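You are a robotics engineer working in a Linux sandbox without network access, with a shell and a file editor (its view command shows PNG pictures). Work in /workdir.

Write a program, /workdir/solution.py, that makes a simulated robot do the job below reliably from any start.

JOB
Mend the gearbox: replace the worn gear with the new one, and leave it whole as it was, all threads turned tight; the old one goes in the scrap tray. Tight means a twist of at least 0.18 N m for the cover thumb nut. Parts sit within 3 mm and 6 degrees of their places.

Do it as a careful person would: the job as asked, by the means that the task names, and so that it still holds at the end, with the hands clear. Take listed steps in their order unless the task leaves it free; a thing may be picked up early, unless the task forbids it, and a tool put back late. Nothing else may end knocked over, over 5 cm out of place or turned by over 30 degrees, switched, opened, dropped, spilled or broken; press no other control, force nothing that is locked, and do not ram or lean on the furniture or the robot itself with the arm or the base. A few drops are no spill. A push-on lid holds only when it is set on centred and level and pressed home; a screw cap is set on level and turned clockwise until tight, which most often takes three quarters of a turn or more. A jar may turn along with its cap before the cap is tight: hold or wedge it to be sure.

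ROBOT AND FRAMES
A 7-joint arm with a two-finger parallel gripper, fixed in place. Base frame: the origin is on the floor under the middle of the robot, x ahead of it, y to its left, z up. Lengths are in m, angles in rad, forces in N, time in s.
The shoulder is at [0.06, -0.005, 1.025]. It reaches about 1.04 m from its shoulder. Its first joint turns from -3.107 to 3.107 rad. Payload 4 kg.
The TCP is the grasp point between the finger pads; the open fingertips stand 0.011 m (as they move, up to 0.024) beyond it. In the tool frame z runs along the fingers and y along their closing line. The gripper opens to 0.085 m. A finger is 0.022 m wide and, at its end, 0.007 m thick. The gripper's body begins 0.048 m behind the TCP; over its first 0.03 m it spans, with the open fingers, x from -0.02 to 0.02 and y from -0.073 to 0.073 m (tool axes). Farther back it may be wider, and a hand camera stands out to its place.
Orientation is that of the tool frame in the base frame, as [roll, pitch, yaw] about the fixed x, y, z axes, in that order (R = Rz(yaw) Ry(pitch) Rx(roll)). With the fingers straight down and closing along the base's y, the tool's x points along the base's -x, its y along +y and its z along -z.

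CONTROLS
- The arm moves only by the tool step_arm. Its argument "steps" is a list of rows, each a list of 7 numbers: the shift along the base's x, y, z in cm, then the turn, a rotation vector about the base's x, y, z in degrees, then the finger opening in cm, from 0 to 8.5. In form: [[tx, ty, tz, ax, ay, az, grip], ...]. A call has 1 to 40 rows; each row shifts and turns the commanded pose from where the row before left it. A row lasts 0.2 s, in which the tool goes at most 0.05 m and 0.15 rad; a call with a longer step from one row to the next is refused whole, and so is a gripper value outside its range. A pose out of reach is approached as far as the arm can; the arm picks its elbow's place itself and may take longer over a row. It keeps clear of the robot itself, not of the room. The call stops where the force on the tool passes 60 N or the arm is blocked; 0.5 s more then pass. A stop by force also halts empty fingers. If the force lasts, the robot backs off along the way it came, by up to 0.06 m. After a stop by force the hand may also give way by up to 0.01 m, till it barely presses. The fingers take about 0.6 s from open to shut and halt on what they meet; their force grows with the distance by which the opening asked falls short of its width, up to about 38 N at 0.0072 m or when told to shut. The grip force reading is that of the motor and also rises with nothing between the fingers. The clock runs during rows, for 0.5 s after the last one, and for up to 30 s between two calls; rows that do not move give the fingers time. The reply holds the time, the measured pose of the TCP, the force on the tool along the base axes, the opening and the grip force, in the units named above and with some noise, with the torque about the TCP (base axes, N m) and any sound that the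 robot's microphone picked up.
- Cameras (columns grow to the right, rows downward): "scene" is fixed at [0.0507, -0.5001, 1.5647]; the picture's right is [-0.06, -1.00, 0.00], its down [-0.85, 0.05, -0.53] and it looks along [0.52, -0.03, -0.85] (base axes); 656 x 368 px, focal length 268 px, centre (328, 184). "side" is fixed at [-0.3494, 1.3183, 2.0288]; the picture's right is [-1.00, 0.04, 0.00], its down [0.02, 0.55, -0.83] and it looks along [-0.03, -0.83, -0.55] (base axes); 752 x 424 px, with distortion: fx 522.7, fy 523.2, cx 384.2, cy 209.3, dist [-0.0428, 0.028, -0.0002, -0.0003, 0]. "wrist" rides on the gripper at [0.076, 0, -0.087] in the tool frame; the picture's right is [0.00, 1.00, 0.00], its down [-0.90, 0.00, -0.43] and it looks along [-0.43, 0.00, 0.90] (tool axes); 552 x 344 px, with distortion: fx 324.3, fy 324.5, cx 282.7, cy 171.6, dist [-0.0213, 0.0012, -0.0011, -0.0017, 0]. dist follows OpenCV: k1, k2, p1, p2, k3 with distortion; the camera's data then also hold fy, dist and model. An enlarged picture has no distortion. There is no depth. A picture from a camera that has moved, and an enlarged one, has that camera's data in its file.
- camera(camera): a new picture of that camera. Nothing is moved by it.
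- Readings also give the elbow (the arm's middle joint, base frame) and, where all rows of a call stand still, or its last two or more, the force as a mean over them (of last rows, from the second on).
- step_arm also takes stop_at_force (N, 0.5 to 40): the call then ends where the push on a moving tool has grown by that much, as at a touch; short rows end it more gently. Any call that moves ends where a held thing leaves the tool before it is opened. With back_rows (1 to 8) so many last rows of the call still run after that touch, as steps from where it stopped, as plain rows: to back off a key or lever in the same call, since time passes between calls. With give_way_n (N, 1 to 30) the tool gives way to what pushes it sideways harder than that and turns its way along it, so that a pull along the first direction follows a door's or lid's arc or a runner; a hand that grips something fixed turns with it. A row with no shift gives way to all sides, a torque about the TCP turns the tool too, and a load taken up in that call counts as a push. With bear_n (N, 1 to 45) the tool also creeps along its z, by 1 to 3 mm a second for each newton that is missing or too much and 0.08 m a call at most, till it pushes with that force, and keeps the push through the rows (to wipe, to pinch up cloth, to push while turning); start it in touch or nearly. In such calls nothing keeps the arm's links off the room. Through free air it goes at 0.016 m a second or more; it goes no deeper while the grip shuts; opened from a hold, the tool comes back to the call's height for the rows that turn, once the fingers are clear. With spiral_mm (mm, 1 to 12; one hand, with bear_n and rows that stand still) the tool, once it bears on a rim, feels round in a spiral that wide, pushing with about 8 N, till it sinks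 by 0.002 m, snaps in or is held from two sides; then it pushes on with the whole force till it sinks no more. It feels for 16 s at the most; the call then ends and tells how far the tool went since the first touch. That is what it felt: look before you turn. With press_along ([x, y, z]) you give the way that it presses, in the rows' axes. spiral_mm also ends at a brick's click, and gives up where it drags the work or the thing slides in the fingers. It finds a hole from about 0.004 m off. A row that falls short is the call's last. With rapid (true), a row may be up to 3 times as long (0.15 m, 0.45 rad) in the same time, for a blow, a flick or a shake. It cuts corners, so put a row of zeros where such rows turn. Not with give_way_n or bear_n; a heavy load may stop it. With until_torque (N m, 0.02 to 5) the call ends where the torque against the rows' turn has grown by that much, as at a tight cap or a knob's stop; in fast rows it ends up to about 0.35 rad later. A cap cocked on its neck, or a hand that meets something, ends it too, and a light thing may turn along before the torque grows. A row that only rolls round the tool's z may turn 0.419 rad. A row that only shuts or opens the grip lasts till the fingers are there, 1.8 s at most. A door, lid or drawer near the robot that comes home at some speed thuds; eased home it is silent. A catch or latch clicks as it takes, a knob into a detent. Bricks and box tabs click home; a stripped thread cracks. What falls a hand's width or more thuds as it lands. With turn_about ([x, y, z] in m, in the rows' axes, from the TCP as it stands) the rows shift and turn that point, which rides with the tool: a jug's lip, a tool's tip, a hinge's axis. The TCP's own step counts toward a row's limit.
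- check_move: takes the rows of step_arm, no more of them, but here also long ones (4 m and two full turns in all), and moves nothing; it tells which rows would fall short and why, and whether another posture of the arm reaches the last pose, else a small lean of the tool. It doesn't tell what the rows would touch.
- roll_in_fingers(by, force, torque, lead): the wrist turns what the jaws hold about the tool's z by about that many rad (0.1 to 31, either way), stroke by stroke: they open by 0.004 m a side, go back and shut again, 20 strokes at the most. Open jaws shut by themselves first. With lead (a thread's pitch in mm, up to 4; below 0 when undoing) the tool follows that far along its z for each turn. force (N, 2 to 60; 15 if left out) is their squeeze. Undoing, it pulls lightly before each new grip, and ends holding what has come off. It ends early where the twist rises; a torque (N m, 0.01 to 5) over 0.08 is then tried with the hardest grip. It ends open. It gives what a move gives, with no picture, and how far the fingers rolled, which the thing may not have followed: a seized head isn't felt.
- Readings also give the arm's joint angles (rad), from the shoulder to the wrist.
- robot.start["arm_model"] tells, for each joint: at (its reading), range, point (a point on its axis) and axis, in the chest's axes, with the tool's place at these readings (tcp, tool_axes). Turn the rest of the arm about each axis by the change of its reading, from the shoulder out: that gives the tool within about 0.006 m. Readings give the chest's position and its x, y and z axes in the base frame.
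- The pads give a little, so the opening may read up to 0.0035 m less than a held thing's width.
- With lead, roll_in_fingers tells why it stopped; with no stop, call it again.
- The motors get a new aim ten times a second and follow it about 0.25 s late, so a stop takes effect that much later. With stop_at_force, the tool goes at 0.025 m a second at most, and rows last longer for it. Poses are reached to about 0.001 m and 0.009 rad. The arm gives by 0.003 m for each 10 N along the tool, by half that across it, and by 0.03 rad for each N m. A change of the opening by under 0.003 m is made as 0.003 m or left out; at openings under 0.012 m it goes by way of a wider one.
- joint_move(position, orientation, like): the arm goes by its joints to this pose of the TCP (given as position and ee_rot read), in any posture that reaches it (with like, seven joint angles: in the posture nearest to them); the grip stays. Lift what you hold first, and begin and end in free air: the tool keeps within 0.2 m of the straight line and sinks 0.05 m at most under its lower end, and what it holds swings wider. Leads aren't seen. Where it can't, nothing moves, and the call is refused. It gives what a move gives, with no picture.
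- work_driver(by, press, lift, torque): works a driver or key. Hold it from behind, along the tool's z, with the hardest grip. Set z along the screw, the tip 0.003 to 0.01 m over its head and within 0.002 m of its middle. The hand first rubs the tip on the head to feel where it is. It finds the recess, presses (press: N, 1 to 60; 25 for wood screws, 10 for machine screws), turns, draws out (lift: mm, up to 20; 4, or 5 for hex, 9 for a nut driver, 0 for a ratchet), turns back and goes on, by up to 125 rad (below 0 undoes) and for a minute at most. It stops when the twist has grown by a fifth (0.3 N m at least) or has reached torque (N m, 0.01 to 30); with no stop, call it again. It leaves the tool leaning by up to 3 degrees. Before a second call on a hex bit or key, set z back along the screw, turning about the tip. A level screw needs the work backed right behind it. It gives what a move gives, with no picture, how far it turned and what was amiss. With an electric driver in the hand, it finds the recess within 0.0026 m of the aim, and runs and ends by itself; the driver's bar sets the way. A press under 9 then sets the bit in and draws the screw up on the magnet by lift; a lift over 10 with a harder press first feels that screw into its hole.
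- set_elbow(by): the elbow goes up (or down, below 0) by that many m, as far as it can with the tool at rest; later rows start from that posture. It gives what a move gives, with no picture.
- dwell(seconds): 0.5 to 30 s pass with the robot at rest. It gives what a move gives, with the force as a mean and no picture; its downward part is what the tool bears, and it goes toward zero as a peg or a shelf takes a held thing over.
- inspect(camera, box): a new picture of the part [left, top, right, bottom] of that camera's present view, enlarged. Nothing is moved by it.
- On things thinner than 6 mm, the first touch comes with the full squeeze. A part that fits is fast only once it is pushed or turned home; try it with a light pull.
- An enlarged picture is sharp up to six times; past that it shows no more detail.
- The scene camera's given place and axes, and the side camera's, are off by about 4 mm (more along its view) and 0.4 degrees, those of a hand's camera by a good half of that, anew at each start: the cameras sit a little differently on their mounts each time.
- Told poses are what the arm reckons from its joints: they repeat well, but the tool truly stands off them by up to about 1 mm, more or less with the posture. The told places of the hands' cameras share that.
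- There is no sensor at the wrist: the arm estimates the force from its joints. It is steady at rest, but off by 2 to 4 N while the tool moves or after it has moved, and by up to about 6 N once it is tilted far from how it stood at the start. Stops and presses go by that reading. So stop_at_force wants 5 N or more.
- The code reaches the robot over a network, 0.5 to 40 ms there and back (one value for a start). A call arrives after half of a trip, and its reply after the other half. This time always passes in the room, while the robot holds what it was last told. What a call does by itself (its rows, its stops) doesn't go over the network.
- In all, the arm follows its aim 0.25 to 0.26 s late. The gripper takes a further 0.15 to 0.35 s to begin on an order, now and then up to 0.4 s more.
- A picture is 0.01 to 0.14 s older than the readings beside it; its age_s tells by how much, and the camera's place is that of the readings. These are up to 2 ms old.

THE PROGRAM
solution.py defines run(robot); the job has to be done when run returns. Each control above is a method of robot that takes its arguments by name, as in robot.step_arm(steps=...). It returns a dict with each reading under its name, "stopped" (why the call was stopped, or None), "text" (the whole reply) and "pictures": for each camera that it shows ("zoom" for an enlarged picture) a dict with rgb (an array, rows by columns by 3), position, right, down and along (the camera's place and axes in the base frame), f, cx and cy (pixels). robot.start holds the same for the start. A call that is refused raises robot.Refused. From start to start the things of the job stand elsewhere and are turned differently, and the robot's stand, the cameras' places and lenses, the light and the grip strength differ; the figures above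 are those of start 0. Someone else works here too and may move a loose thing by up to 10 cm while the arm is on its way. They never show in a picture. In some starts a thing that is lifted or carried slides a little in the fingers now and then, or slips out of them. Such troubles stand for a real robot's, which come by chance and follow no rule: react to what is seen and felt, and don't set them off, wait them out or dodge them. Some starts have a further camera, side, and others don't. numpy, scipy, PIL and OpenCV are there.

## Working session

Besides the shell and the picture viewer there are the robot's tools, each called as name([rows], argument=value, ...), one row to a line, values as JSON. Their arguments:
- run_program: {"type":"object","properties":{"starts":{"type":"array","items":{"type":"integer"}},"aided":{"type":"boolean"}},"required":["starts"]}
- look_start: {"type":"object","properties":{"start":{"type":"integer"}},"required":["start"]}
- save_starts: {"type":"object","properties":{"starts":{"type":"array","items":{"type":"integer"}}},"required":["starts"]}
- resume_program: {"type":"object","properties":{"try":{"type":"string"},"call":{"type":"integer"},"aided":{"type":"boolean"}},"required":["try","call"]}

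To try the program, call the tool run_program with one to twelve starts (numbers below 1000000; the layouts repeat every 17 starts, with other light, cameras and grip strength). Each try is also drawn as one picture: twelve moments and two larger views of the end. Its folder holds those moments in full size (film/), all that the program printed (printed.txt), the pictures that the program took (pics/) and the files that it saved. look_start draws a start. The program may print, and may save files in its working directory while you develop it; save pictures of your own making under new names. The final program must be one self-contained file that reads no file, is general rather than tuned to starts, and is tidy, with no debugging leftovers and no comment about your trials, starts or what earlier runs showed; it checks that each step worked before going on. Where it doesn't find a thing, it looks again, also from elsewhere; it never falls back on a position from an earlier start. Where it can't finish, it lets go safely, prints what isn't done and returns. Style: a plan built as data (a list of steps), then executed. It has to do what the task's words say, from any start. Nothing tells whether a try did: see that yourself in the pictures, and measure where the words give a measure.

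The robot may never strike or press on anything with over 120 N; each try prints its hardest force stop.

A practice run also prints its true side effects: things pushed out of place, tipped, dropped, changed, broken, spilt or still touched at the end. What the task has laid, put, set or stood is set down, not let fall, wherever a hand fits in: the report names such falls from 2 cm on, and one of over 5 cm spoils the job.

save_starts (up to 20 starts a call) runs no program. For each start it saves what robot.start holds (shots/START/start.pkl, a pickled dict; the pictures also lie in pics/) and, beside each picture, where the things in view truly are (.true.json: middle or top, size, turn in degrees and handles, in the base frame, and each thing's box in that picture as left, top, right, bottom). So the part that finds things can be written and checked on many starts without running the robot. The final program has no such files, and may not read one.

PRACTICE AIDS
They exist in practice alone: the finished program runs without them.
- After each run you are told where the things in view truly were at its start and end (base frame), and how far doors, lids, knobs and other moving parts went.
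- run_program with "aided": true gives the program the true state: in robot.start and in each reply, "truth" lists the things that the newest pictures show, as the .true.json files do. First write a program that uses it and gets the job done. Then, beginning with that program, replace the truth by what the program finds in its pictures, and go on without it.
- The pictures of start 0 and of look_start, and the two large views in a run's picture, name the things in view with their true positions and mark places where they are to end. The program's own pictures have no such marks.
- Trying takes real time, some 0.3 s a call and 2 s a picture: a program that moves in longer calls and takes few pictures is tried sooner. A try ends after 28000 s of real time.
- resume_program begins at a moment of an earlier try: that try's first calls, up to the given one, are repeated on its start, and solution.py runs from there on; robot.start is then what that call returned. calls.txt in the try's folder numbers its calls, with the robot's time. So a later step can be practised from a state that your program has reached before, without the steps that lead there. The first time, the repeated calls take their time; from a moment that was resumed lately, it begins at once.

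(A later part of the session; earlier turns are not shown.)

View /tmp/a.png

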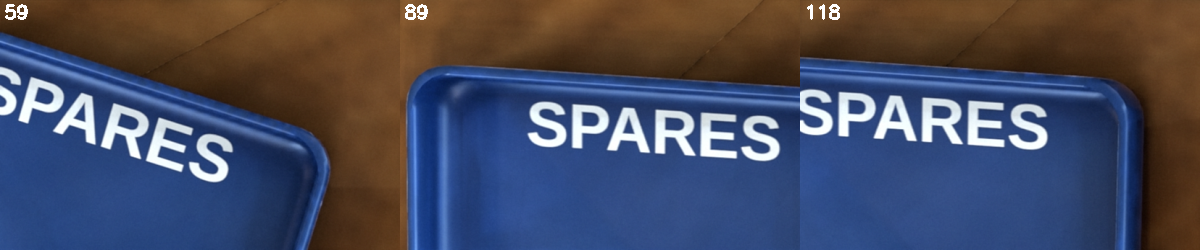

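```bash
cd /workdir; ls; ls runs | tail -20; cmp solution.py runs/032_solution.py && echo same; diff -r src /tmp/src_032 | head -200
```

```text
dev
pics
runs
shots
solution.py
src
start0
view
032_solution.py
032_start1036
032_start1037
032_start1038
032_start1039
032_start1040
032_start1041
032_start1042
032_start1043
032_start1044
032_start1045
032_start1046
032_start1047
033_start1043
034_solution.py
034_start1025
034_start1037
034_start1043
035_solution.py
035_start1043
same
diff -r src/c_things.py /tmp/src_032/c_things.py
29d28
<     sightings: tuple = ()          # the spots where searches have found it since it was last held
diff -r src/f_world.py /tmp/src_032/f_world.py
279,280c279,280
<         """Whether a view would show most of a thing in a pose that is neither taken nor twice tried in vain."""
<         if self.is_taken(thing, place) or sum(norm(thing.foot(place) - spot) < 12 for spot in thing.sightings) > 1:
---
>         """Whether there is room for a thing in a pose, and a view would show most of it there."""
>         if self.is_taken(thing, place):
323d322
<                     thing.sightings += (thing.foot(thing.pose),)
diff -r src/h_job.py /tmp/src_032/h_job.py
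85,88c85
<         if len(thing.sightings) < 2:
<             raise Missing(f'the {thing.name} is not to be found')
<         thing.sightings = ()
<         self.find(thing)
---
>         raise Missing(f'the {thing.name} is not to be found')
152c149
<         world.held, world.grip, part.sightings = part, grip, ()
---
>         world.held, world.grip = part, grip
284,287c281
<                 world.see_held()
<                 part.pose, height = arm.tool @ world.in_hand, arm.tool[2, 3] - target[2, 3]
<                 if not world.on_pin(part):
<                     break
---
>                 height = arm.tool[2, 3] - target[2, 3]
342c336
<         if part.name in ('cover', 'collar', 'crank'):
---
>         if part.name in ('cover', 'collar'):
354,357c348
<                 self.lift(part.tip + 8)
<                 if part.name in ('collar', 'crank', 'cap') and world.over_churn(arm.tool[:3, 3]):
<                     world.see_pinion()
<                 return
---
>                 return self.lift(part.tip + 8)
394c385
<         for allowed in 1.5, 2, 2.5, 3.5:
---
>         for _ in range(3):
397c388
<             if abs(yaw_of(inv(world.home(crank)) @ crank.pose)) < allowed:
---
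>             if abs(yaw_of(inv(world.home(crank)) @ crank.pose)) < 2.5:
```

```bash
cd /workdir; cat src/f_world.py
```

```text
# ---------------------------------------------------------------- what stands where

FOUND, SURE = 0.45, 0.6                     # the match from which a thing counts as seen: where expected, and elsewhere
FINEST = 3.3                                # pixels per mm beyond which the shapes are not true
CELL, EXTENT = 5.0, 560.0                   # of the map of the table


class World:
    """The things' poses and the bare parts of the table, as the cameras show them."""

    def __init__(self, robot, arm):
        self.robot, self.arm = robot, arm
        self.things = make_things()
        self.churn, self.pinion, self.crank = (self.things[name] for name in ('churn', 'pinion', 'crank'))
        self.held, self.grip, self.in_hand = None, None, None
        self.lenses = robot.start['pictures']
        self.mount = inv(arm.tool) @ camera_of(self.lenses['wrist'])
        self.crank_turn = 0.0
        self.map_middle = self.wood = self.bare = self.blocked = self.top = self.inland = None
        self.kept_for = {}
        self.churn.pose = np.eye(4)
        for part in self.things.values():
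            if part.holds and part.name != 'new gear':
                part.pose = self.home(part)

    # -- bookkeeping

    @property
    def table(self):
        return self.churn.pose[2, 3]

    def standing(self, *but):
        return [thing for thing in self.things.values()
                if thing.pose is not None and thing is not self.held and thing not in but]

    def bodies(self, *but):
        """The (shape, pose) of every known thing but these."""
        bodies = [(thing.shape, thing.pose) for thing in self.standing(*but)]
        if self.held and self.held not in but:
            bodies.append((self.held.shape, self.arm.tool @ self.in_hand))
        return bodies

    def clearance(self, points, *but):
        """About how near some points come to the known things but these; below zero if they are inside one."""
        return min((apply(inv(place), points) @ solid.planes[:, :3].T + solid.planes[:, 3]).max(-1).min()
                   for shape, place in self.bodies(*but) for solid in shape)

    def home(self, part):
        return self.churn.pose @ upright(part.seat, self.crank_turn if part in (self.pinion, self.crank) else 0)

    def seat_of(self, part):
        """A part's home, but in line with the pinion if it goes on that."""
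        seat = self.home(part)
        if part.seat[:2] == PINION_PIN and part is not self.pinion:
            seat[:2, 3] = apply(self.pinion.pose, (part.seat[2] + part.mouth - self.pinion.seat[2]) * UP)[:2]
        if part is self.crank:
            seat = seat @ spin(wrap(yaw_of(self.pinion.pose) - yaw_of(seat), 90))
        return seat

    def over_churn(self, point, margin=10.0):
        point = apply(inv(self.churn.pose), point)
        return norm(point[:2]) < LID_RADIUS + margin and point[2] > LID_HEIGHT

    def on_churn(self, thing):
        return thing is self.churn or self.over_churn(apply(thing.pose, thing.middle))

    def in_tray(self, point):
        return any(is_within(tray, point, 62) for tray in self.standing(self.churn) if not tray.holds)

    def on_pin(self, part):
        off = inv(self.home(part)) @ part.pose
        return norm(off[:2, 3]) < 4.5 and -5 < off[2, 3] < part.tip + 2 and tilt_of(off) < 6 + part.slop

    def seated(self, part):
        return part.pose is not None and self.on_pin(part) and part.pose[2, 3] - self.home(part)[2, 3] < 3

    def landmarks(self):
        """The churn and those parts on it that cannot shift."""
        fixed = [self.things[name] for name in ('cover', 'left nut', 'front nut')]
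        return [self.churn] + [part for part in fixed if part is not self.held and self.seated(part)]

    def move_churn(self, motion):
        for thing in [thing for thing in self.standing() if self.on_churn(thing)]:
            thing.pose = motion @ thing.pose

    def square_up(self, gear, tray):
        """Of a gear's like turns, take the one in line with its tray and nearest to the churn's."""
        yaw = yaw_of(self.churn.pose)
        if tray.pose is not None:
            yaw += wrap(yaw_of(tray.pose) - yaw, tray.period)
        gear.pose = gear.turned_like(gear.pose, yaw)

    # -- pictures

    def look(self, points=None, camera='wrist'):
        """A view from where the hand is, enlarged on the points if any are given."""
        whole = View(self.lenses[camera], self.arm.tool @ self.mount)
        size, corner, longest_f = whole.size, np.zeros(2), np.inf
        if points is not None:
            longest_f = whole.f * FINEST / whole.scale(points.mean(0))
            pixels = np.clip(whole.project(points), 0, whole.size)
            size = whole.size * np.clip(((np.ptp(pixels, axis=0) + 16) * 1.15 / whole.size).max(), 0.17, 1)
            corner = np.clip((pixels.min(0) + pixels.max(0) - size) / 2, 0, whole.size - size)
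        reply = self.robot.inspect(camera=camera, box=[int(edge) for edge in (*corner, *(corner + size))])
        picture = reply['pictures']['zoom']
        if camera != 'wrist':
            return View(picture, camera_of(picture))
        hand = [(fingers(round(self.arm.opening)), self.arm.tool)]
        return View(picture, whole.camera, hand, longest_f)

    def look_at(self, thing, place, margin=5.0):
        corners = apply(place, thing.corners)
        return self.look(np.vstack([corners + margin * heading(angle) for angle in (0, 120, 240)]))

    # -- following known things

    def fit_churn(self, views, scope=3.0):
        """Follow the churn where it has slid a little. True if it was seen."""
        marks = self.landmarks()
        motion, match = fit(views, [(thing.shape, thing.pose) for thing in marks], self.churn.pose,
                            (scope, scope, 0, 0, 0, 0), (scope, scope, 0.1, 0.01, 0.01, 0.5), self.bodies(*marks), 1.5)
        if match > FOUND:
            self.move_churn(motion)
        return match > FOUND

    def fit_thing(self, views, thing, guess, scope=5.0, rise=0.0, turn=12.0, tilt=0.5):
        """The pose near a guess in which a thing fits the views, and the match."""
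        if abs(guess[2, 2]) > 0.95:
            turn = min(turn, (30 if thing is self.pinion else thing.period) / 2)
        frame = pose(apply(guess, thing.holds[0].centre if thing.holds else thing.middle))
        motion, match = fit(views, [(thing.shape, guess)], frame, (scope, scope, rise, 0, 0, turn),
                            (scope, scope, max(rise, 0.5), tilt, tilt, max(turn, 0.01)), self.bodies(thing),
                            max(1.0, scope / 6, thing.radius / 50))
        return motion @ guess, match

    def fit_on_pin(self, views, part, yaw):
        """The pose in which a part on its pin fits the views, down in its seat or else caught higher up."""
        seat, found = upright(self.home(part)[:3, 3], yaw), []
        for height in np.arange(0, part.tip + 2, 4):
            for sag in SAGS if part is self.crank else [np.eye(4)]:
                place, match = self.fit_thing(views, part, shift(z=height) @ seat @ sag, scope=2, rise=bool(height),
                                              turn=18, tilt=part.slop / 3)
                found.append((match - 0.06 * bool(height), place, match))
            if max(found, key=first)[0] > 0.72:
                break
        return max(found, key=first)[1:]

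    def see(self, thing, scope=8.0):
        """Look closely at a thing where it should be, and note its pose. True if it is there."""
        views = [self.look_at(thing, thing.pose, scope)]
        if thing.holds and self.on_pin(thing):
            place, match = self.fit_on_pin(views, thing, yaw_of(thing.pose))
        else:
            place, match = self.fit_thing(views, thing, thing.pose, scope)
        if match > FOUND:
            thing.pose = place
        return match > FOUND

    def see_held(self):
        """Note how the held part sits in the fingers, which it may have slid in. True if it was seen."""
        part, tool = self.held, self.arm.tool
        place = tool @ self.in_hand
        views = [self.look_at(part, place)]
        frame = upright(apply(tool, (fingertip(self.arm.opening) - 6) * UP), bearing(tool[:3, 1]) - 90)
        roll = min(part.period / 2, 15 if part.round else 2)
        motion, match = fit(views, [(part.shape, place)], frame, (1, 0, 6, 0, 4, roll),
                            (0.5, 0.5, 3, 0.3, 0.7, roll + 0.01))
        for slid in shift(), shift(z=-14), shift(z=-28):
            if match < SURE:
                moved, better = fit(views, [(part.shape, slid @ place)], frame, (9, 0, 9, 0, 50, roll),
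                                    (3, 0.5, 9, 0.5, 50, roll + 0.01), step=1.5)
                if better > match + 0.1:
                    motion, match = moved @ slid, better
        if match > FOUND:
            self.in_hand = inv(tool) @ motion @ place
        return match > FOUND

    def see_pinion(self):
        """Note how the pinion leans and is turned on its pin."""
        guess = upright(self.home(self.pinion)[:3, 3], yaw_of(self.pinion.pose))
        motion, match = fit([self.look_at(self.pinion, guess)], [(self.pinion.shape, guess)], guess,
                            (0, 0, 0, 2.4, 2.4, 15), (0.4, 0.4, 0.5, 2, 2, 15), self.bodies(self.pinion), 0.7)
        if match > FOUND - 0.1:
            self.pinion.pose = motion @ guess

    # -- finding things

    def find_lid(self, view):
        """Where in a view the churn stands, or None."""
        lid, found = self.churn.shape[:1], []
        for middle in blue_discs(view):
            guess = pose(middle - LID_HEIGHT * UP)
            motion, match = fit([view], [(lid, guess)], pose(middle), (12, 12, 12, 0, 0, 0),
                                (30, 30, 30, 0.01, 0.01, 0.01), step=4)
            if 300 < norm(middle - self.arm.shoulder) < 1000 and len(edges(view, lid, motion @ guess)[0]) > 20:
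                found.append((match, (motion @ guess)[:3, 3]))
        match, foot = max(found, key=first, default=(0, None))
        return foot if match > 0.62 else None

    def find_churn(self, view):
        """Find the churn, with all that is on it, anywhere in a view. True if it was seen."""
        foot = self.find_lid(view)
        if foot is None:
            return False
        if self.bare is not None:
            foot[2] = self.table
        self.move_churn(pose(foot - self.churn.pose[:3, 3]))
        marks, results = self.landmarks(), []
        rise = 3 if self.bare is None else 0.1
        for turn in range(0, 360, 20):
            turned = about(foot, turn * UP)
            motion, match = fit([view], [(thing.shape, turned @ thing.pose) for thing in marks], pose(foot),
                                (2, 2, 0, 0, 0, 10), (3, 3, rise, 0.01, 0.01, 20), step=2)
            results.append((match, motion @ turned))
        self.move_churn(max(results, key=first)[1])
        return self.fit_churn([view])

    def calibrate(self, views, pads):
        """Find how the camera truly sits on the hand, from views of the churn all round and one of the finger pads."""
        faces, tool, marks = pad_faces(self.arm.opening), self.arm.tool, self.landmarks()
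        pads.hand = ()
        told = [(view, view.camera) for view in (pads, *views)]

        def mounted(x):
            for view, camera in told:
                view.camera = camera @ pose(x[:3], x[3:6])

        def slid(x):
            return self.churn.pose @ upright(x[6:9], x[9]) @ inv(self.churn.pose)

        def sightings(x):
            mounted(x)
            return [(pads, faces, tool, ())] + [(view, thing.shape, slid(x) @ thing.pose, self.bodies(thing))
                                                for view in views for thing in marks]

        motion, _ = fit([pads], [(faces, tool)], tool, (6, 6, 6, 0, 0, 0), (3, 3, 3, 0.01, 0.01, 0.01))
        start = np.r_[(inv(pads.camera) @ inv(motion) @ pads.camera)[:3, 3], np.zeros(7)]
        mounted(start)
        self.move_churn(fit(views, [(thing.shape, thing.pose) for thing in marks], self.churn.pose,
                            (7, 7, 7, 0, 0, 0), (7, 7, 7, 0.01, 0.01, 2), self.bodies(*marks), 1.5)[0])
        x, match = refine(sightings, start, (3, 3, 3, 0.25, 0.25, 0.25, 3, 3, 3, 1))
        if match < FOUND:
            raise Trouble('the gearbox does not look as it should')
        mounted(x)
        self.mount = self.mount @ pose(x[:3], x[3:6])
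        self.move_churn(slid(x))

    def find_crank(self, views):
        """Note which way the crank points."""
        guesses = [self.churn.pose @ upright(self.crank.seat, turn) @ SAGS[0] for turn in range(0, 360, 20)]
        place, match = max((self.fit_thing(views, self.crank, guess, scope=2, turn=10, tilt=3) for guess in guesses),
                           key=second)
        if match < FOUND:
            raise Trouble('the crank is not to be seen')
        self.crank_turn = yaw_of(inv(self.churn.pose) @ place)
        self.crank.pose, self.pinion.pose = place, self.home(self.pinion)

    def floors(self, view, pixel, thing):
        """The spots, on the table or on the churn, over which a pixel may show a thing."""
        eye, ray = view.camera[:3, 3], view.rays(np.array([pixel], float))[0]
        covered = self.things['cover'] in self.landmarks()
        for height in 1, LID_HEIGHT, 122, COVER_HEIGHT if covered else 134:
            spot = eye + ray * (self.table + height + thing.middle[2] - eye[2]) / min(ray[2], -0.05)
            if height > 1:
                possible = thing.holds and self.over_churn(spot, 0)
            else:
                behind = view.hidden(spot[None], [(self.churn.shape[:2], self.churn.pose)])[0]
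                possible = not behind and self.top[self.cell_of(spot)]
            if possible:
                yield spot - thing.middle[2] * UP

    def is_taken(self, thing, place):
        """Whether a thing in a pose would be where another of its kind is known to be."""
        return any(norm(apply(other.pose, other.middle) - apply(place, thing.middle))
                   < min(other.radius, thing.radius, 20) * (0.9 if other.shape is thing.shape else 0.5)
                   for other in self.standing(thing, self.churn) if bool(other.holds) == bool(thing.holds))

    def can_show(self, view, thing, place):
        """Whether a view would show most of a thing in a pose that is neither taken nor twice tried in vain."""
        if self.is_taken(thing, place) or sum(norm(thing.foot(place) - spot) < 12 for spot in thing.sightings) > 1:
            return False
        points = apply(place, thing.skin[::1 + len(thing.skin) // 100])
        points = points[points[:, 2] >= np.median(points[:, 2])]
        return np.mean(view.shows(view.project(points)) & ~view.hidden(points, self.bodies(thing), 0)) > 0.65

    def suspects(self, view, thing):
        """Spots where a view shows something that may be the thing, likeliest first."""
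        size = 2 * thing.radius * view.f / (view.camera[2, 3] - self.table)
        scores, spots = promise(view, thing, self.bodies(thing), size), []
        for _ in range(40):
            pixel = cv2.minMaxLoc(scores)[3]
            cv2.circle(scores, pixel, round(0.6 * size), 0, -1)
            spots += self.floors(view, pixel, thing)
        return spots[:10 if thing.holds else 3]

    def evidence(self, view, thing, place, match):
        """How much speaks for a thing in a pose: its edges borne out, and its colour rather than the table's."""
        own, wood = (likeness(view, thing.shape, place, colour) for colour in (thing.colour, self.wood))
        edge_count = len(edges(view, thing.shape, place, self.bodies(thing))[0])
        return (match - 0.25) * math.sqrt(edge_count) * (0.3 + own) * (1 if own > wood else 0.5)

    def candidates(self, view, thing):
        """The poses in which a view may show a thing, likeliest first."""
        step, spots, found = max(2.0, thing.radius / 18), self.suspects(view, thing), []
        guesses = [sweep(view, thing, thing.turns(rest), spot, 0.6 * thing.radius, step)
                   for spot in spots for rest in (UPRIGHT, *thing.rests)]
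        guesses += [shift(z=height) @ self.home(thing) for height in (0, thing.mouth) if thing.holds]
        for guess in guesses:
            if self.can_show(view, thing, guess):
                place, match = self.fit_thing([view], thing, guess, step, turn=4, tilt=2 if thing.holds else 0.1)
                if match > 0.3:
                    found.append((self.evidence(view, thing, place, match), place))
        return [place for _, place in sorted(found, key=first, reverse=True)]

    def search(self, view, thing, least=SURE):
        """Search a view for a thing, and look closely at what may be it. True if it was found."""
        tried = []
        for place in self.candidates(view, thing):
            middle = apply(place, thing.middle)
            if len(tried) < 3 and all(norm(middle - other) > 6 for other in tried):
                tried.append(middle)
                if self.identify(thing, place, least):
                    thing.sightings += (thing.foot(thing.pose),)
                    return True
        return False

    def identify(self, thing, place, least=SURE):
        """Look closely at what lies near a pose. True if it is the thing, whose pose is then noted."""
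        view, spot, found = self.look_at(thing, place, 10), thing.foot(place), []
        rise = 4 * self.over_churn(spot + 5 * UP)
        if not rise:
            spot[2] = self.table + TRAY_FLOOR * self.in_tray(spot) * bool(thing.holds)
        for guess in place, *(sweep(view, thing, thing.turns(rest), spot, 7, 1.4) for rest in (UPRIGHT, *thing.rests)):
            place, match = self.fit_thing([view], thing, guess, 2, rise, turn=6, tilt=4 if thing.holds else 0.1)
            match -= 0.02 * max(abs(thing.foot(place)[2] - spot[2]) - 4 - 2 * rise, 0)
            found.append((self.evidence(view, thing, place, match), match, place))
        _, match, place = max(found, key=first)
        if thing.holds and rise and tilt_of(place) < 20 and norm((place - self.home(thing))[:2, 3]) < 12:
            pinned, nearly = self.fit_on_pin([view], thing, yaw_of(place))
            if nearly > match - 0.08:
                place, match = pinned, nearly
        rivals = [self.wood] + [other.colour for other in self.things.values() if other.shape is thing.shape]
        own, *others = (likeness(view, thing.shape, place, colour) for colour in (thing.colour, *rivals))
        if match < least or own < max(0.15 if thing.holds else 0.55, *others) or not self.can_show(view, thing, place):
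            return False
        if thing.last_pose is not None:
            place = thing.turned_like(place, yaw_of(thing.last_pose))
        thing.pose = levelled(thing, place)
        return True

    # -- the map of the table

    def cell_of(self, point):
        return tuple(np.round((point - self.map_middle + EXTENT)[:2].clip(0, 2 * EXTENT) / CELL).astype(int).tolist())

    def avoid(self, point, radius):
        """Take the table around a point for no longer bare."""
        cv2.circle(self.bare, self.cell_of(point)[::-1], round(radius / CELL), 0, -1)

    def map_table(self, views):
        """Note where around the churn the table is bare, and where behind it something else may stand."""
        across = np.arange(-EXTENT, EXTENT + 1, CELL)
        offsets = grid(across, across, [0.0])
        cells, square_shape = offsets + self.churn.pose[:3, 3], (len(across), len(across))
        colours, clear, covered = [], [], np.zeros(len(cells), bool)
        for view in views:
            pixels = view.project(cells)
            shown = view.shows(pixels)
            shown[shown] = ~view.hidden(cells[shown], (), 2)
            behind = shown.copy()
            behind[shown] = view.hidden(cells[shown], self.bodies(), 2)
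            covered |= behind
            clear.append(shown & ~behind)
            colours.append(view.colours(pixels.reshape(*square_shape, 2)).reshape(-1, 3))
        colours, clear = np.array(colours), np.array(clear)
        self.wood = np.median(colours[clear & (np.linalg.norm(offsets, axis=1) < 170)], axis=0)
        hues, wood = hue_of(tone_of(colours)), hue_of(tone_of(self.wood))
        wooden = (hues @ wood > 0.45 * wood @ wood) & (np.linalg.norm(hues - wood, axis=2) < 0.4)
        bare = ((clear & wooden).any(0) | (covered & ~clear.any(0))).reshape(square_shape).astype(np.uint8)
        self.bare = cv2.morphologyEx(cv2.morphologyEx(bare, cv2.MORPH_OPEN, None), cv2.MORPH_CLOSE, None, iterations=2)
        self.map_middle = self.churn.pose[:3, 3]
        far = offsets @ heading(bearing(self.map_middle - self.arm.shoulder)) > LID_RADIUS + 20
        self.blocked = far.reshape(square_shape) & (self.bare == 0)
        whole = cv2.fillConvexPoly(np.zeros_like(bare), cv2.convexHull(cv2.findNonZero(self.bare)), 1)
        self.top = whole & ~self.blocked
        self.inland = CELL * cv2.distanceTransform(whole | self.blocked, cv2.DIST_L2, 5)


def is_within(tray, point, half):
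    """Whether a point is over the middle of a tray, give or take so much along its sides."""
    return abs(apply(inv(tray.pose), point)[:2]).max() < half


def levelled(thing, place):
    """A pose, stood upright if it nearly is."""
    if tilt_of(place) > 4:
        return place
    return about(apply(place, thing.middle), -lean_of(place @ FLIP)) @ place
```

```bash
cd /workdir; cat src/c_things.py; grep -n "def likeness" -A28 src/d_vision.py; grep -n "def hue_of" -B12 -A12 src/d_vision.py
```

```text
# ---------------------------------------------------------------- the things of the job

@dataclass(frozen=True)
class Hold:
    """Where the fingers can take a part. They shut along its y axis, or along that axis turned."""
    centre: tuple
    width: float
    turn: tuple = (0, 0, 0)


@dataclass(eq=False)
class Thing:
    """A thing with its shape (z up, standing on z = 0) and what is known of its whereabouts."""
    name: str
    shape: list
    colour: tuple
    period: float = 0.0            # the turn about z after which it looks the same; 0 if it is round
    holds: tuple = ()              # the first is the usual one, the others help to stand it up
    rests: tuple = ()              # the turns in which it may lie once it has fallen over
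    seat: tuple = (0, 0, 0)        # its place in the churn's frame
    mouth: float = 0.0             # the height over its seat at which the close fit begins
    tip: float = 0.0               # the height over its seat at which it is clear of its pin
    slop: float = 1.5              # how far it can lean on its pin
    settle: float = 0.0            # from how far a tilt it surely drops back upright
    bite: float = 0.0              # the last of its way down, which takes turning or pressing
    thread: float = None           # for a nut, how far it is screwed on
    pose: np.ndarray = None
    last_pose: np.ndarray = None   # where it was before it was lost
    sightings: tuple = ()          # the spots where searches have found it since it was last held

    @property
    def round(self):
        return self.period < 360

    @property
    def steady_rests(self):
        return [UPRIGHT] + [rest for rest in self.rests if rest != ON_SIDE or not self.period]

    @cached_property
    def corners(self):
        return corners_of(self.shape)

    @cached_property
    def skin(self):
        return np.vstack([solid.skin for solid in self.shape])

    @cached_property
    def middle(self):
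        return (self.corners.min(0) + self.corners.max(0)) / 2

    @cached_property
    def radius(self):
        return np.linalg.norm(self.corners - self.middle, axis=1).max()

    def turns(self, rest):
        """The turns in which it may be found in a rest."""
        yaws = np.arange(0, 360, min(15, 400 / self.radius))
        phases = np.arange(3) * self.period / 3 if self.period < 90 and rest != ON_SIDE else np.zeros(1)
        if rest in (UPRIGHT, ON_HEAD):
            yaws = yaws[yaws < self.period] if self.period >= 90 else [0]
        return [spin(yaw) @ pose(turn=rest) @ spin(phase) for yaw in yaws for phase in np.unique(phases)]

    def lose(self):
        if self.pose is not None:
            self.last_pose, self.pose = self.pose, None

    def turned_like(self, place, yaw):
        """Of the poses that look the same as an upright one, that which is turned nearest to a yaw."""
        if not self.period or tilt_of(place) > 20:
            return place
        return place @ spin(self.period * round(wrap(yaw - yaw_of(place)) / self.period))

    def foot(self, place):
        """The spot under its middle on which it rests in a pose."""
        return np.r_[apply(place, self.middle)[:2], apply(place, self.corners)[:, 2].min()]

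    def resting(self, turn, spot):
        """Its pose when it is so turned and rests on the spot."""
        return pose(spot - self.foot(turn)) @ turn


GEAR_PIN, GREEN_PIN, PINION_PIN = (0, 0), (50.2, 0), (30, 34.85)
STUDS = (-62.2, -11.9), (34, -54)
LID_HEIGHT, LID_RADIUS, COVER_HEIGHT = 111, 90, 153
TRAY_FLOOR = 4
THREAD, PITCH = 1760, 1.0                   # how far a nut turns from loose to tight; its advance per turn
UPRIGHT, ON_SIDE, ON_HEAD = (0, 0, 0), (0, 90, 0), (0, 180, 0)
ENDS = (90, 0, 0)                           # the turn of a hold by top and bottom
SAGS = pose(turn=(0, -3, 0)), pose(turn=(0, -7.5, 0))       # how the crank hangs with the cap on, and with it off


def make_things():
    """The things of the job by their short names."""
    churn = [lathe([(LID_RADIUS, LID_HEIGHT - 4), (LID_RADIUS, LID_HEIGHT - 0.3)]),
             lathe([(86, 0), (86, LID_HEIGHT - 4)], outline=False), rod(4.7, LID_HEIGHT, 148, (-5.5, 50.1))]
    for at in STUDS:
        churn += [rod(6.1, LID_HEIGHT, 148, at), rod(3, 148, 158.2, at)]
    for at in GEAR_PIN, GREEN_PIN, PINION_PIN:
        churn += [lathe([(6.1, LID_HEIGHT), (6.1, 114)], at=at), rod(2.9, 114, 139, at)]

    tray = [block((-62, -62, 0), (62, 62, TRAY_FLOOR), outline=False)]
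    tray += [Solid(apply(spin(side), grid((62, 65), (-61, 61), (0, 16)))) for side in (0, 90, 180, 270)]

    gear = Thing('new gear', [wheel(28, 0, 8), lathe([(10.05, 8), (10.05, 24)], [(10.05, 24), (3.7, 24)])],
                 (235, 225, 205), 360 / 28, (Hold((0, 0, 17), 20), Hold((0, 0, 4), 73)),
                 (ON_SIDE, (0, 150, 0), ON_HEAD), (*GEAR_PIN, 114), 25, 25, settle=45)
    nut = Thing('left thumb nut', [lathe([(7.6, 0), (7.6, 4.8)], [(7.6, 0), (3.8, 0)]),
                                   lathe([(13.6, 4.8), (13.6, 15.9)], [(13.6, 4.8), (13.6, 15.9), (4.2, 15.9)])],
                (150, 100, 20), 0, (Hold((0, 0, 12.5), 26), Hold((0, 0, 8), 26), Hold((0, 0, 8), 16, ENDS)),
                (ON_SIDE, ON_HEAD), (*STUDS[0], COVER_HEIGHT), 5, 5, settle=45, bite=5, thread=THREAD)
    holes = [ring(4.3, 5, STUDS[0]), ring(4.3, 5, STUDS[1]), ring(9.2, 5, PINION_PIN)]
    return {
        'churn': Thing('churn', churn, (105, 150, 185), 360),
        'spares tray': Thing('spares tray', tray, (40, 55, 110), 90),
        'scrap tray': Thing('scrap tray', tray, (40, 40, 40), 90),
        'new gear': gear,
        'worn gear': replace(gear, name='worn gear', colour=(200, 170, 85)),
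        'green gear': Thing(
            'green gear',
            [wheel(12, 0, 9, 15), wheel(20, 9, 17, 13.2), lathe([(9.05, 17), (9.05, 31)], [(9.05, 31), (3.7, 31)])],
            (45, 115, 60), 18, (Hold((0, 0, 25.5), 18), Hold((0, 0, 13), 53)),
            (ON_SIDE, (0, 142, 0), ON_HEAD), (*GREEN_PIN, 114), 25, 25, settle=45),
        'pinion': Thing(
            'pinion',
            [lathe([(8, 0), (8, 9)]), wheel(12, 9, 17, 15), lathe([(8, 17), (8, 50.6), (7, 51.6)], [(8, 50.6)]),
             block((-3.9, -3.9, 51.6), (3.9, 3.9, 69), 0.6, [square(3.7, 69)])],
            (150, 90, 20), 90, (Hold((0, 0, 41), 16), Hold((0, 0, 32), 16)), ((0, 102, 0),),
            (*PINION_PIN, 114), 25, 25, settle=6),
        'cover': Thing(
            'cover',
            [block((-73.7, -63.7, 0), (79.4, 55.5, 5), rims=holes, clear=True),
             block((-34.2, -20.2, 5), (8.2, -6, 23.1), 2.7)],
            (105, 155, 200), 360, (Hold((-5, -13.1, 14.5), 14), Hold((-13, -13.1, 14.5), 42, (0, 0, 90))), (),
            (0, 0, 148), 10, 36),
        'left nut': nut,
        'front nut': replace(nut, name='front thumb nut', seat=(*STUDS[1], COVER_HEIGHT)),
        'collar': Thing(
            'collar', [lathe([(15.05, 0), (15.05, 12.1)], [(15.05, 0), (15.05, 12.1), (8.2, 12.1)])],
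            (235, 130, 35), 0, (Hold((0, 0, 8), 30), Hold((0, 0, 6), 12, ENDS)), (ON_SIDE,),
            (*PINION_PIN, COVER_HEIGHT), 12.5, 30, settle=45),
        'crank': Thing(
            'crank',
            [block((-10.6, -10.6, 0), (10.6, 10.6, 10.8), 2.7, [square(4.3, 10.8)]),
             block((-76, -6.8, 0.4), (-10.6, 6.8, 10), 1.5),
             lathe([(6.6, 11.6), (9.9, 14.9), (11.1, 19.4), (11.1, 34.4), (9.9, 38.9), (6.6, 42.2), (2.1, 43.4)],
                   at=(-65.8, 0))],
            (150, 30, 30), 360,
            (Hold((0, 0, 7.5), 22), Hold((-65.8, 0, 28), 22, (0, 0, 90)), Hold((-33, 0, 5.2), 10, ENDS)),
            ((90, 0, 0), (-90, 0, 0)), (*PINION_PIN, 165.6), 18, 18, 6, settle=12),
        'cap': Thing(
            'cap',
            [lathe([(10.4, 0), (10.45, 14.3), (8.5, 16.6)], [(8.5, 16.6), (10.45, 14.3), (10.45, 8), (6.5, 0)])],
            (35, 35, 40), 0, (Hold((0, 0, 9), 21), Hold((0, 0, 5), 21), Hold((0, 0, 8.3), 16.5, ENDS)),
            (ON_SIDE, ON_HEAD), (*PINION_PIN, 176.5), 7, 24, 3, settle=30, bite=2),
    }


# ---------------------------------------------------------------- the hand, in the tool frame

def fingertip(opening):
    """How far the fingertips stand beyond the TCP."""
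    return math.sqrt(57.15 ** 2 - (opening / 2 - 5.8) ** 2) - 33.1


@lru_cache(None)
def hand_boxes(opening):
    """The low and high corners of the pads, fingers and knuckles, then of the body, wrist and camera."""
    half, tip = opening / 2, fingertip(opening)
    finger = np.array([[(-11, half, tip - 38), (11, half + 7.5, tip)],
                       [(-9, half + 7, tip - 38), (9, half + 14, tip - 10)],
                       [(-19, half + 6, tip - 72), (19, half + 32, tip - 34)]])
    return np.vstack([finger, np.sort(finger * (1, -1, 1), axis=1),
                      [[(-20, -58 - 0.36 * half, -78), (20, 58 + 0.36 * half, -48)],
                       [(-47, -47, -350), (47, 47, -78)], [(0, -48, -140), (118, 48, -70)]]])


@lru_cache(None)
def fingers(opening):
    return [block(low, high) for low, high in hand_boxes(opening)[:6]]


def pad_faces(opening):
    """The grey sides of the finger pads, which the hand camera always has in view."""
    face = np.array([(11.5, 1.57, -3.55), (11.5, 6.7, -3.55), (11.5, 6.7, -37.5), (11.5, 1.57, -37.5)])
    face += (0, opening / 2, fingertip(opening))
    return [Solid(np.vstack([side, side * (-1, 1, 1)]), [side], outline=False) for side in (face, face * (1, -1, 1))]


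249:def likeness(view, shape, place, colour):
250-    """How near (0 to 1) what shows of a shape comes to a colour."""
251-    points = apply(place, [0.6 * corner + 0.4 * solid.middle for solid in shape if not solid.clear
252-                           for corner in solid.corners[::1 + len(solid.corners) // 24]])
253-    pixels = view.project(points)[view.shows(view.project(points)) & ~view.hidden(points, ())]
254-    return float(np.percentile(colour_match(view.tones(pixels[None]), colour), 65)) if len(pixels) else 0.0
255-
256-
257-def promise(view, thing, known, size):
258-    """For each pixel, how likely it shows a thing of that size: by its colour and by unexplained edges all round."""
259-    unexplained = np.ones(view.size[::-1], np.float32)
260-    for body in known:
261-        for pixel in view.project(apply(body[1], edges(view, *body, [b for b in known if b is not body], 3)[0])):
262-            cv2.circle(unexplained, pixel.round().astype(int).tolist(), 2, 0, -1)
263-    for shape, place in view.hand:
264-        for solid in shape:
265-            outline = cv2.convexHull(view.project(apply(place, solid.corners)).astype(np.int32))
266-            cv2.fillConvexPoly(unexplained, outline, 0)
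267-            cv2.polylines(unexplained, [outline], True, 0, 9)
268-    busy = np.array([cv2.GaussianBlur(ridge.clip(0) * unexplained, (0, 0), 0.3 * size) for ridge in view.ridges(1)])
269-    all_round = np.minimum(busy, np.roll(busy, DIRECTIONS // 2, 0)).mean(0)
270-    colour = cv2.GaussianBlur(colour_match(view.tone, thing.colour) * unexplained, (0, 0), 0.15 * size)
271-    return np.sqrt(all_round) * (0.15 + colour)
272-
273-
274-def blue_discs(view):
275-    """Where the churn's blue lid may lie: for each large blue patch, the middle of a level disc of the lid's size."""
276-    hue = hue_of(view.tone)
277-    found = []
1-# ---------------------------------------------------------------- fitting shapes to pictures
2-
3-EDGE_CONTRAST = 0.04
4-DIRECTIONS = 8
5-
6-
7-def tone_of(rgb):
8-    return np.log(np.asarray(rgb, np.float32) + 25)
9-
10-
11:def hue_of(tone):
12-    """Red and blue against green, which shade and shine change but little."""
13-    return tone[..., ::2] - tone[..., 1:2]
14-
15-
16-def edge_strength(slope):
17-    return slope ** 2 / (slope ** 2 + EDGE_CONTRAST ** 2)
18-
19-
20-def camera_of(picture):
21-    T = pose(1000 * np.asarray(picture['position']))
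22-    T[:3, :3] = Rotation.from_matrix(np.transpose([picture['right'], picture['down'], picture['along']])).as_matrix()
23-    return T
```

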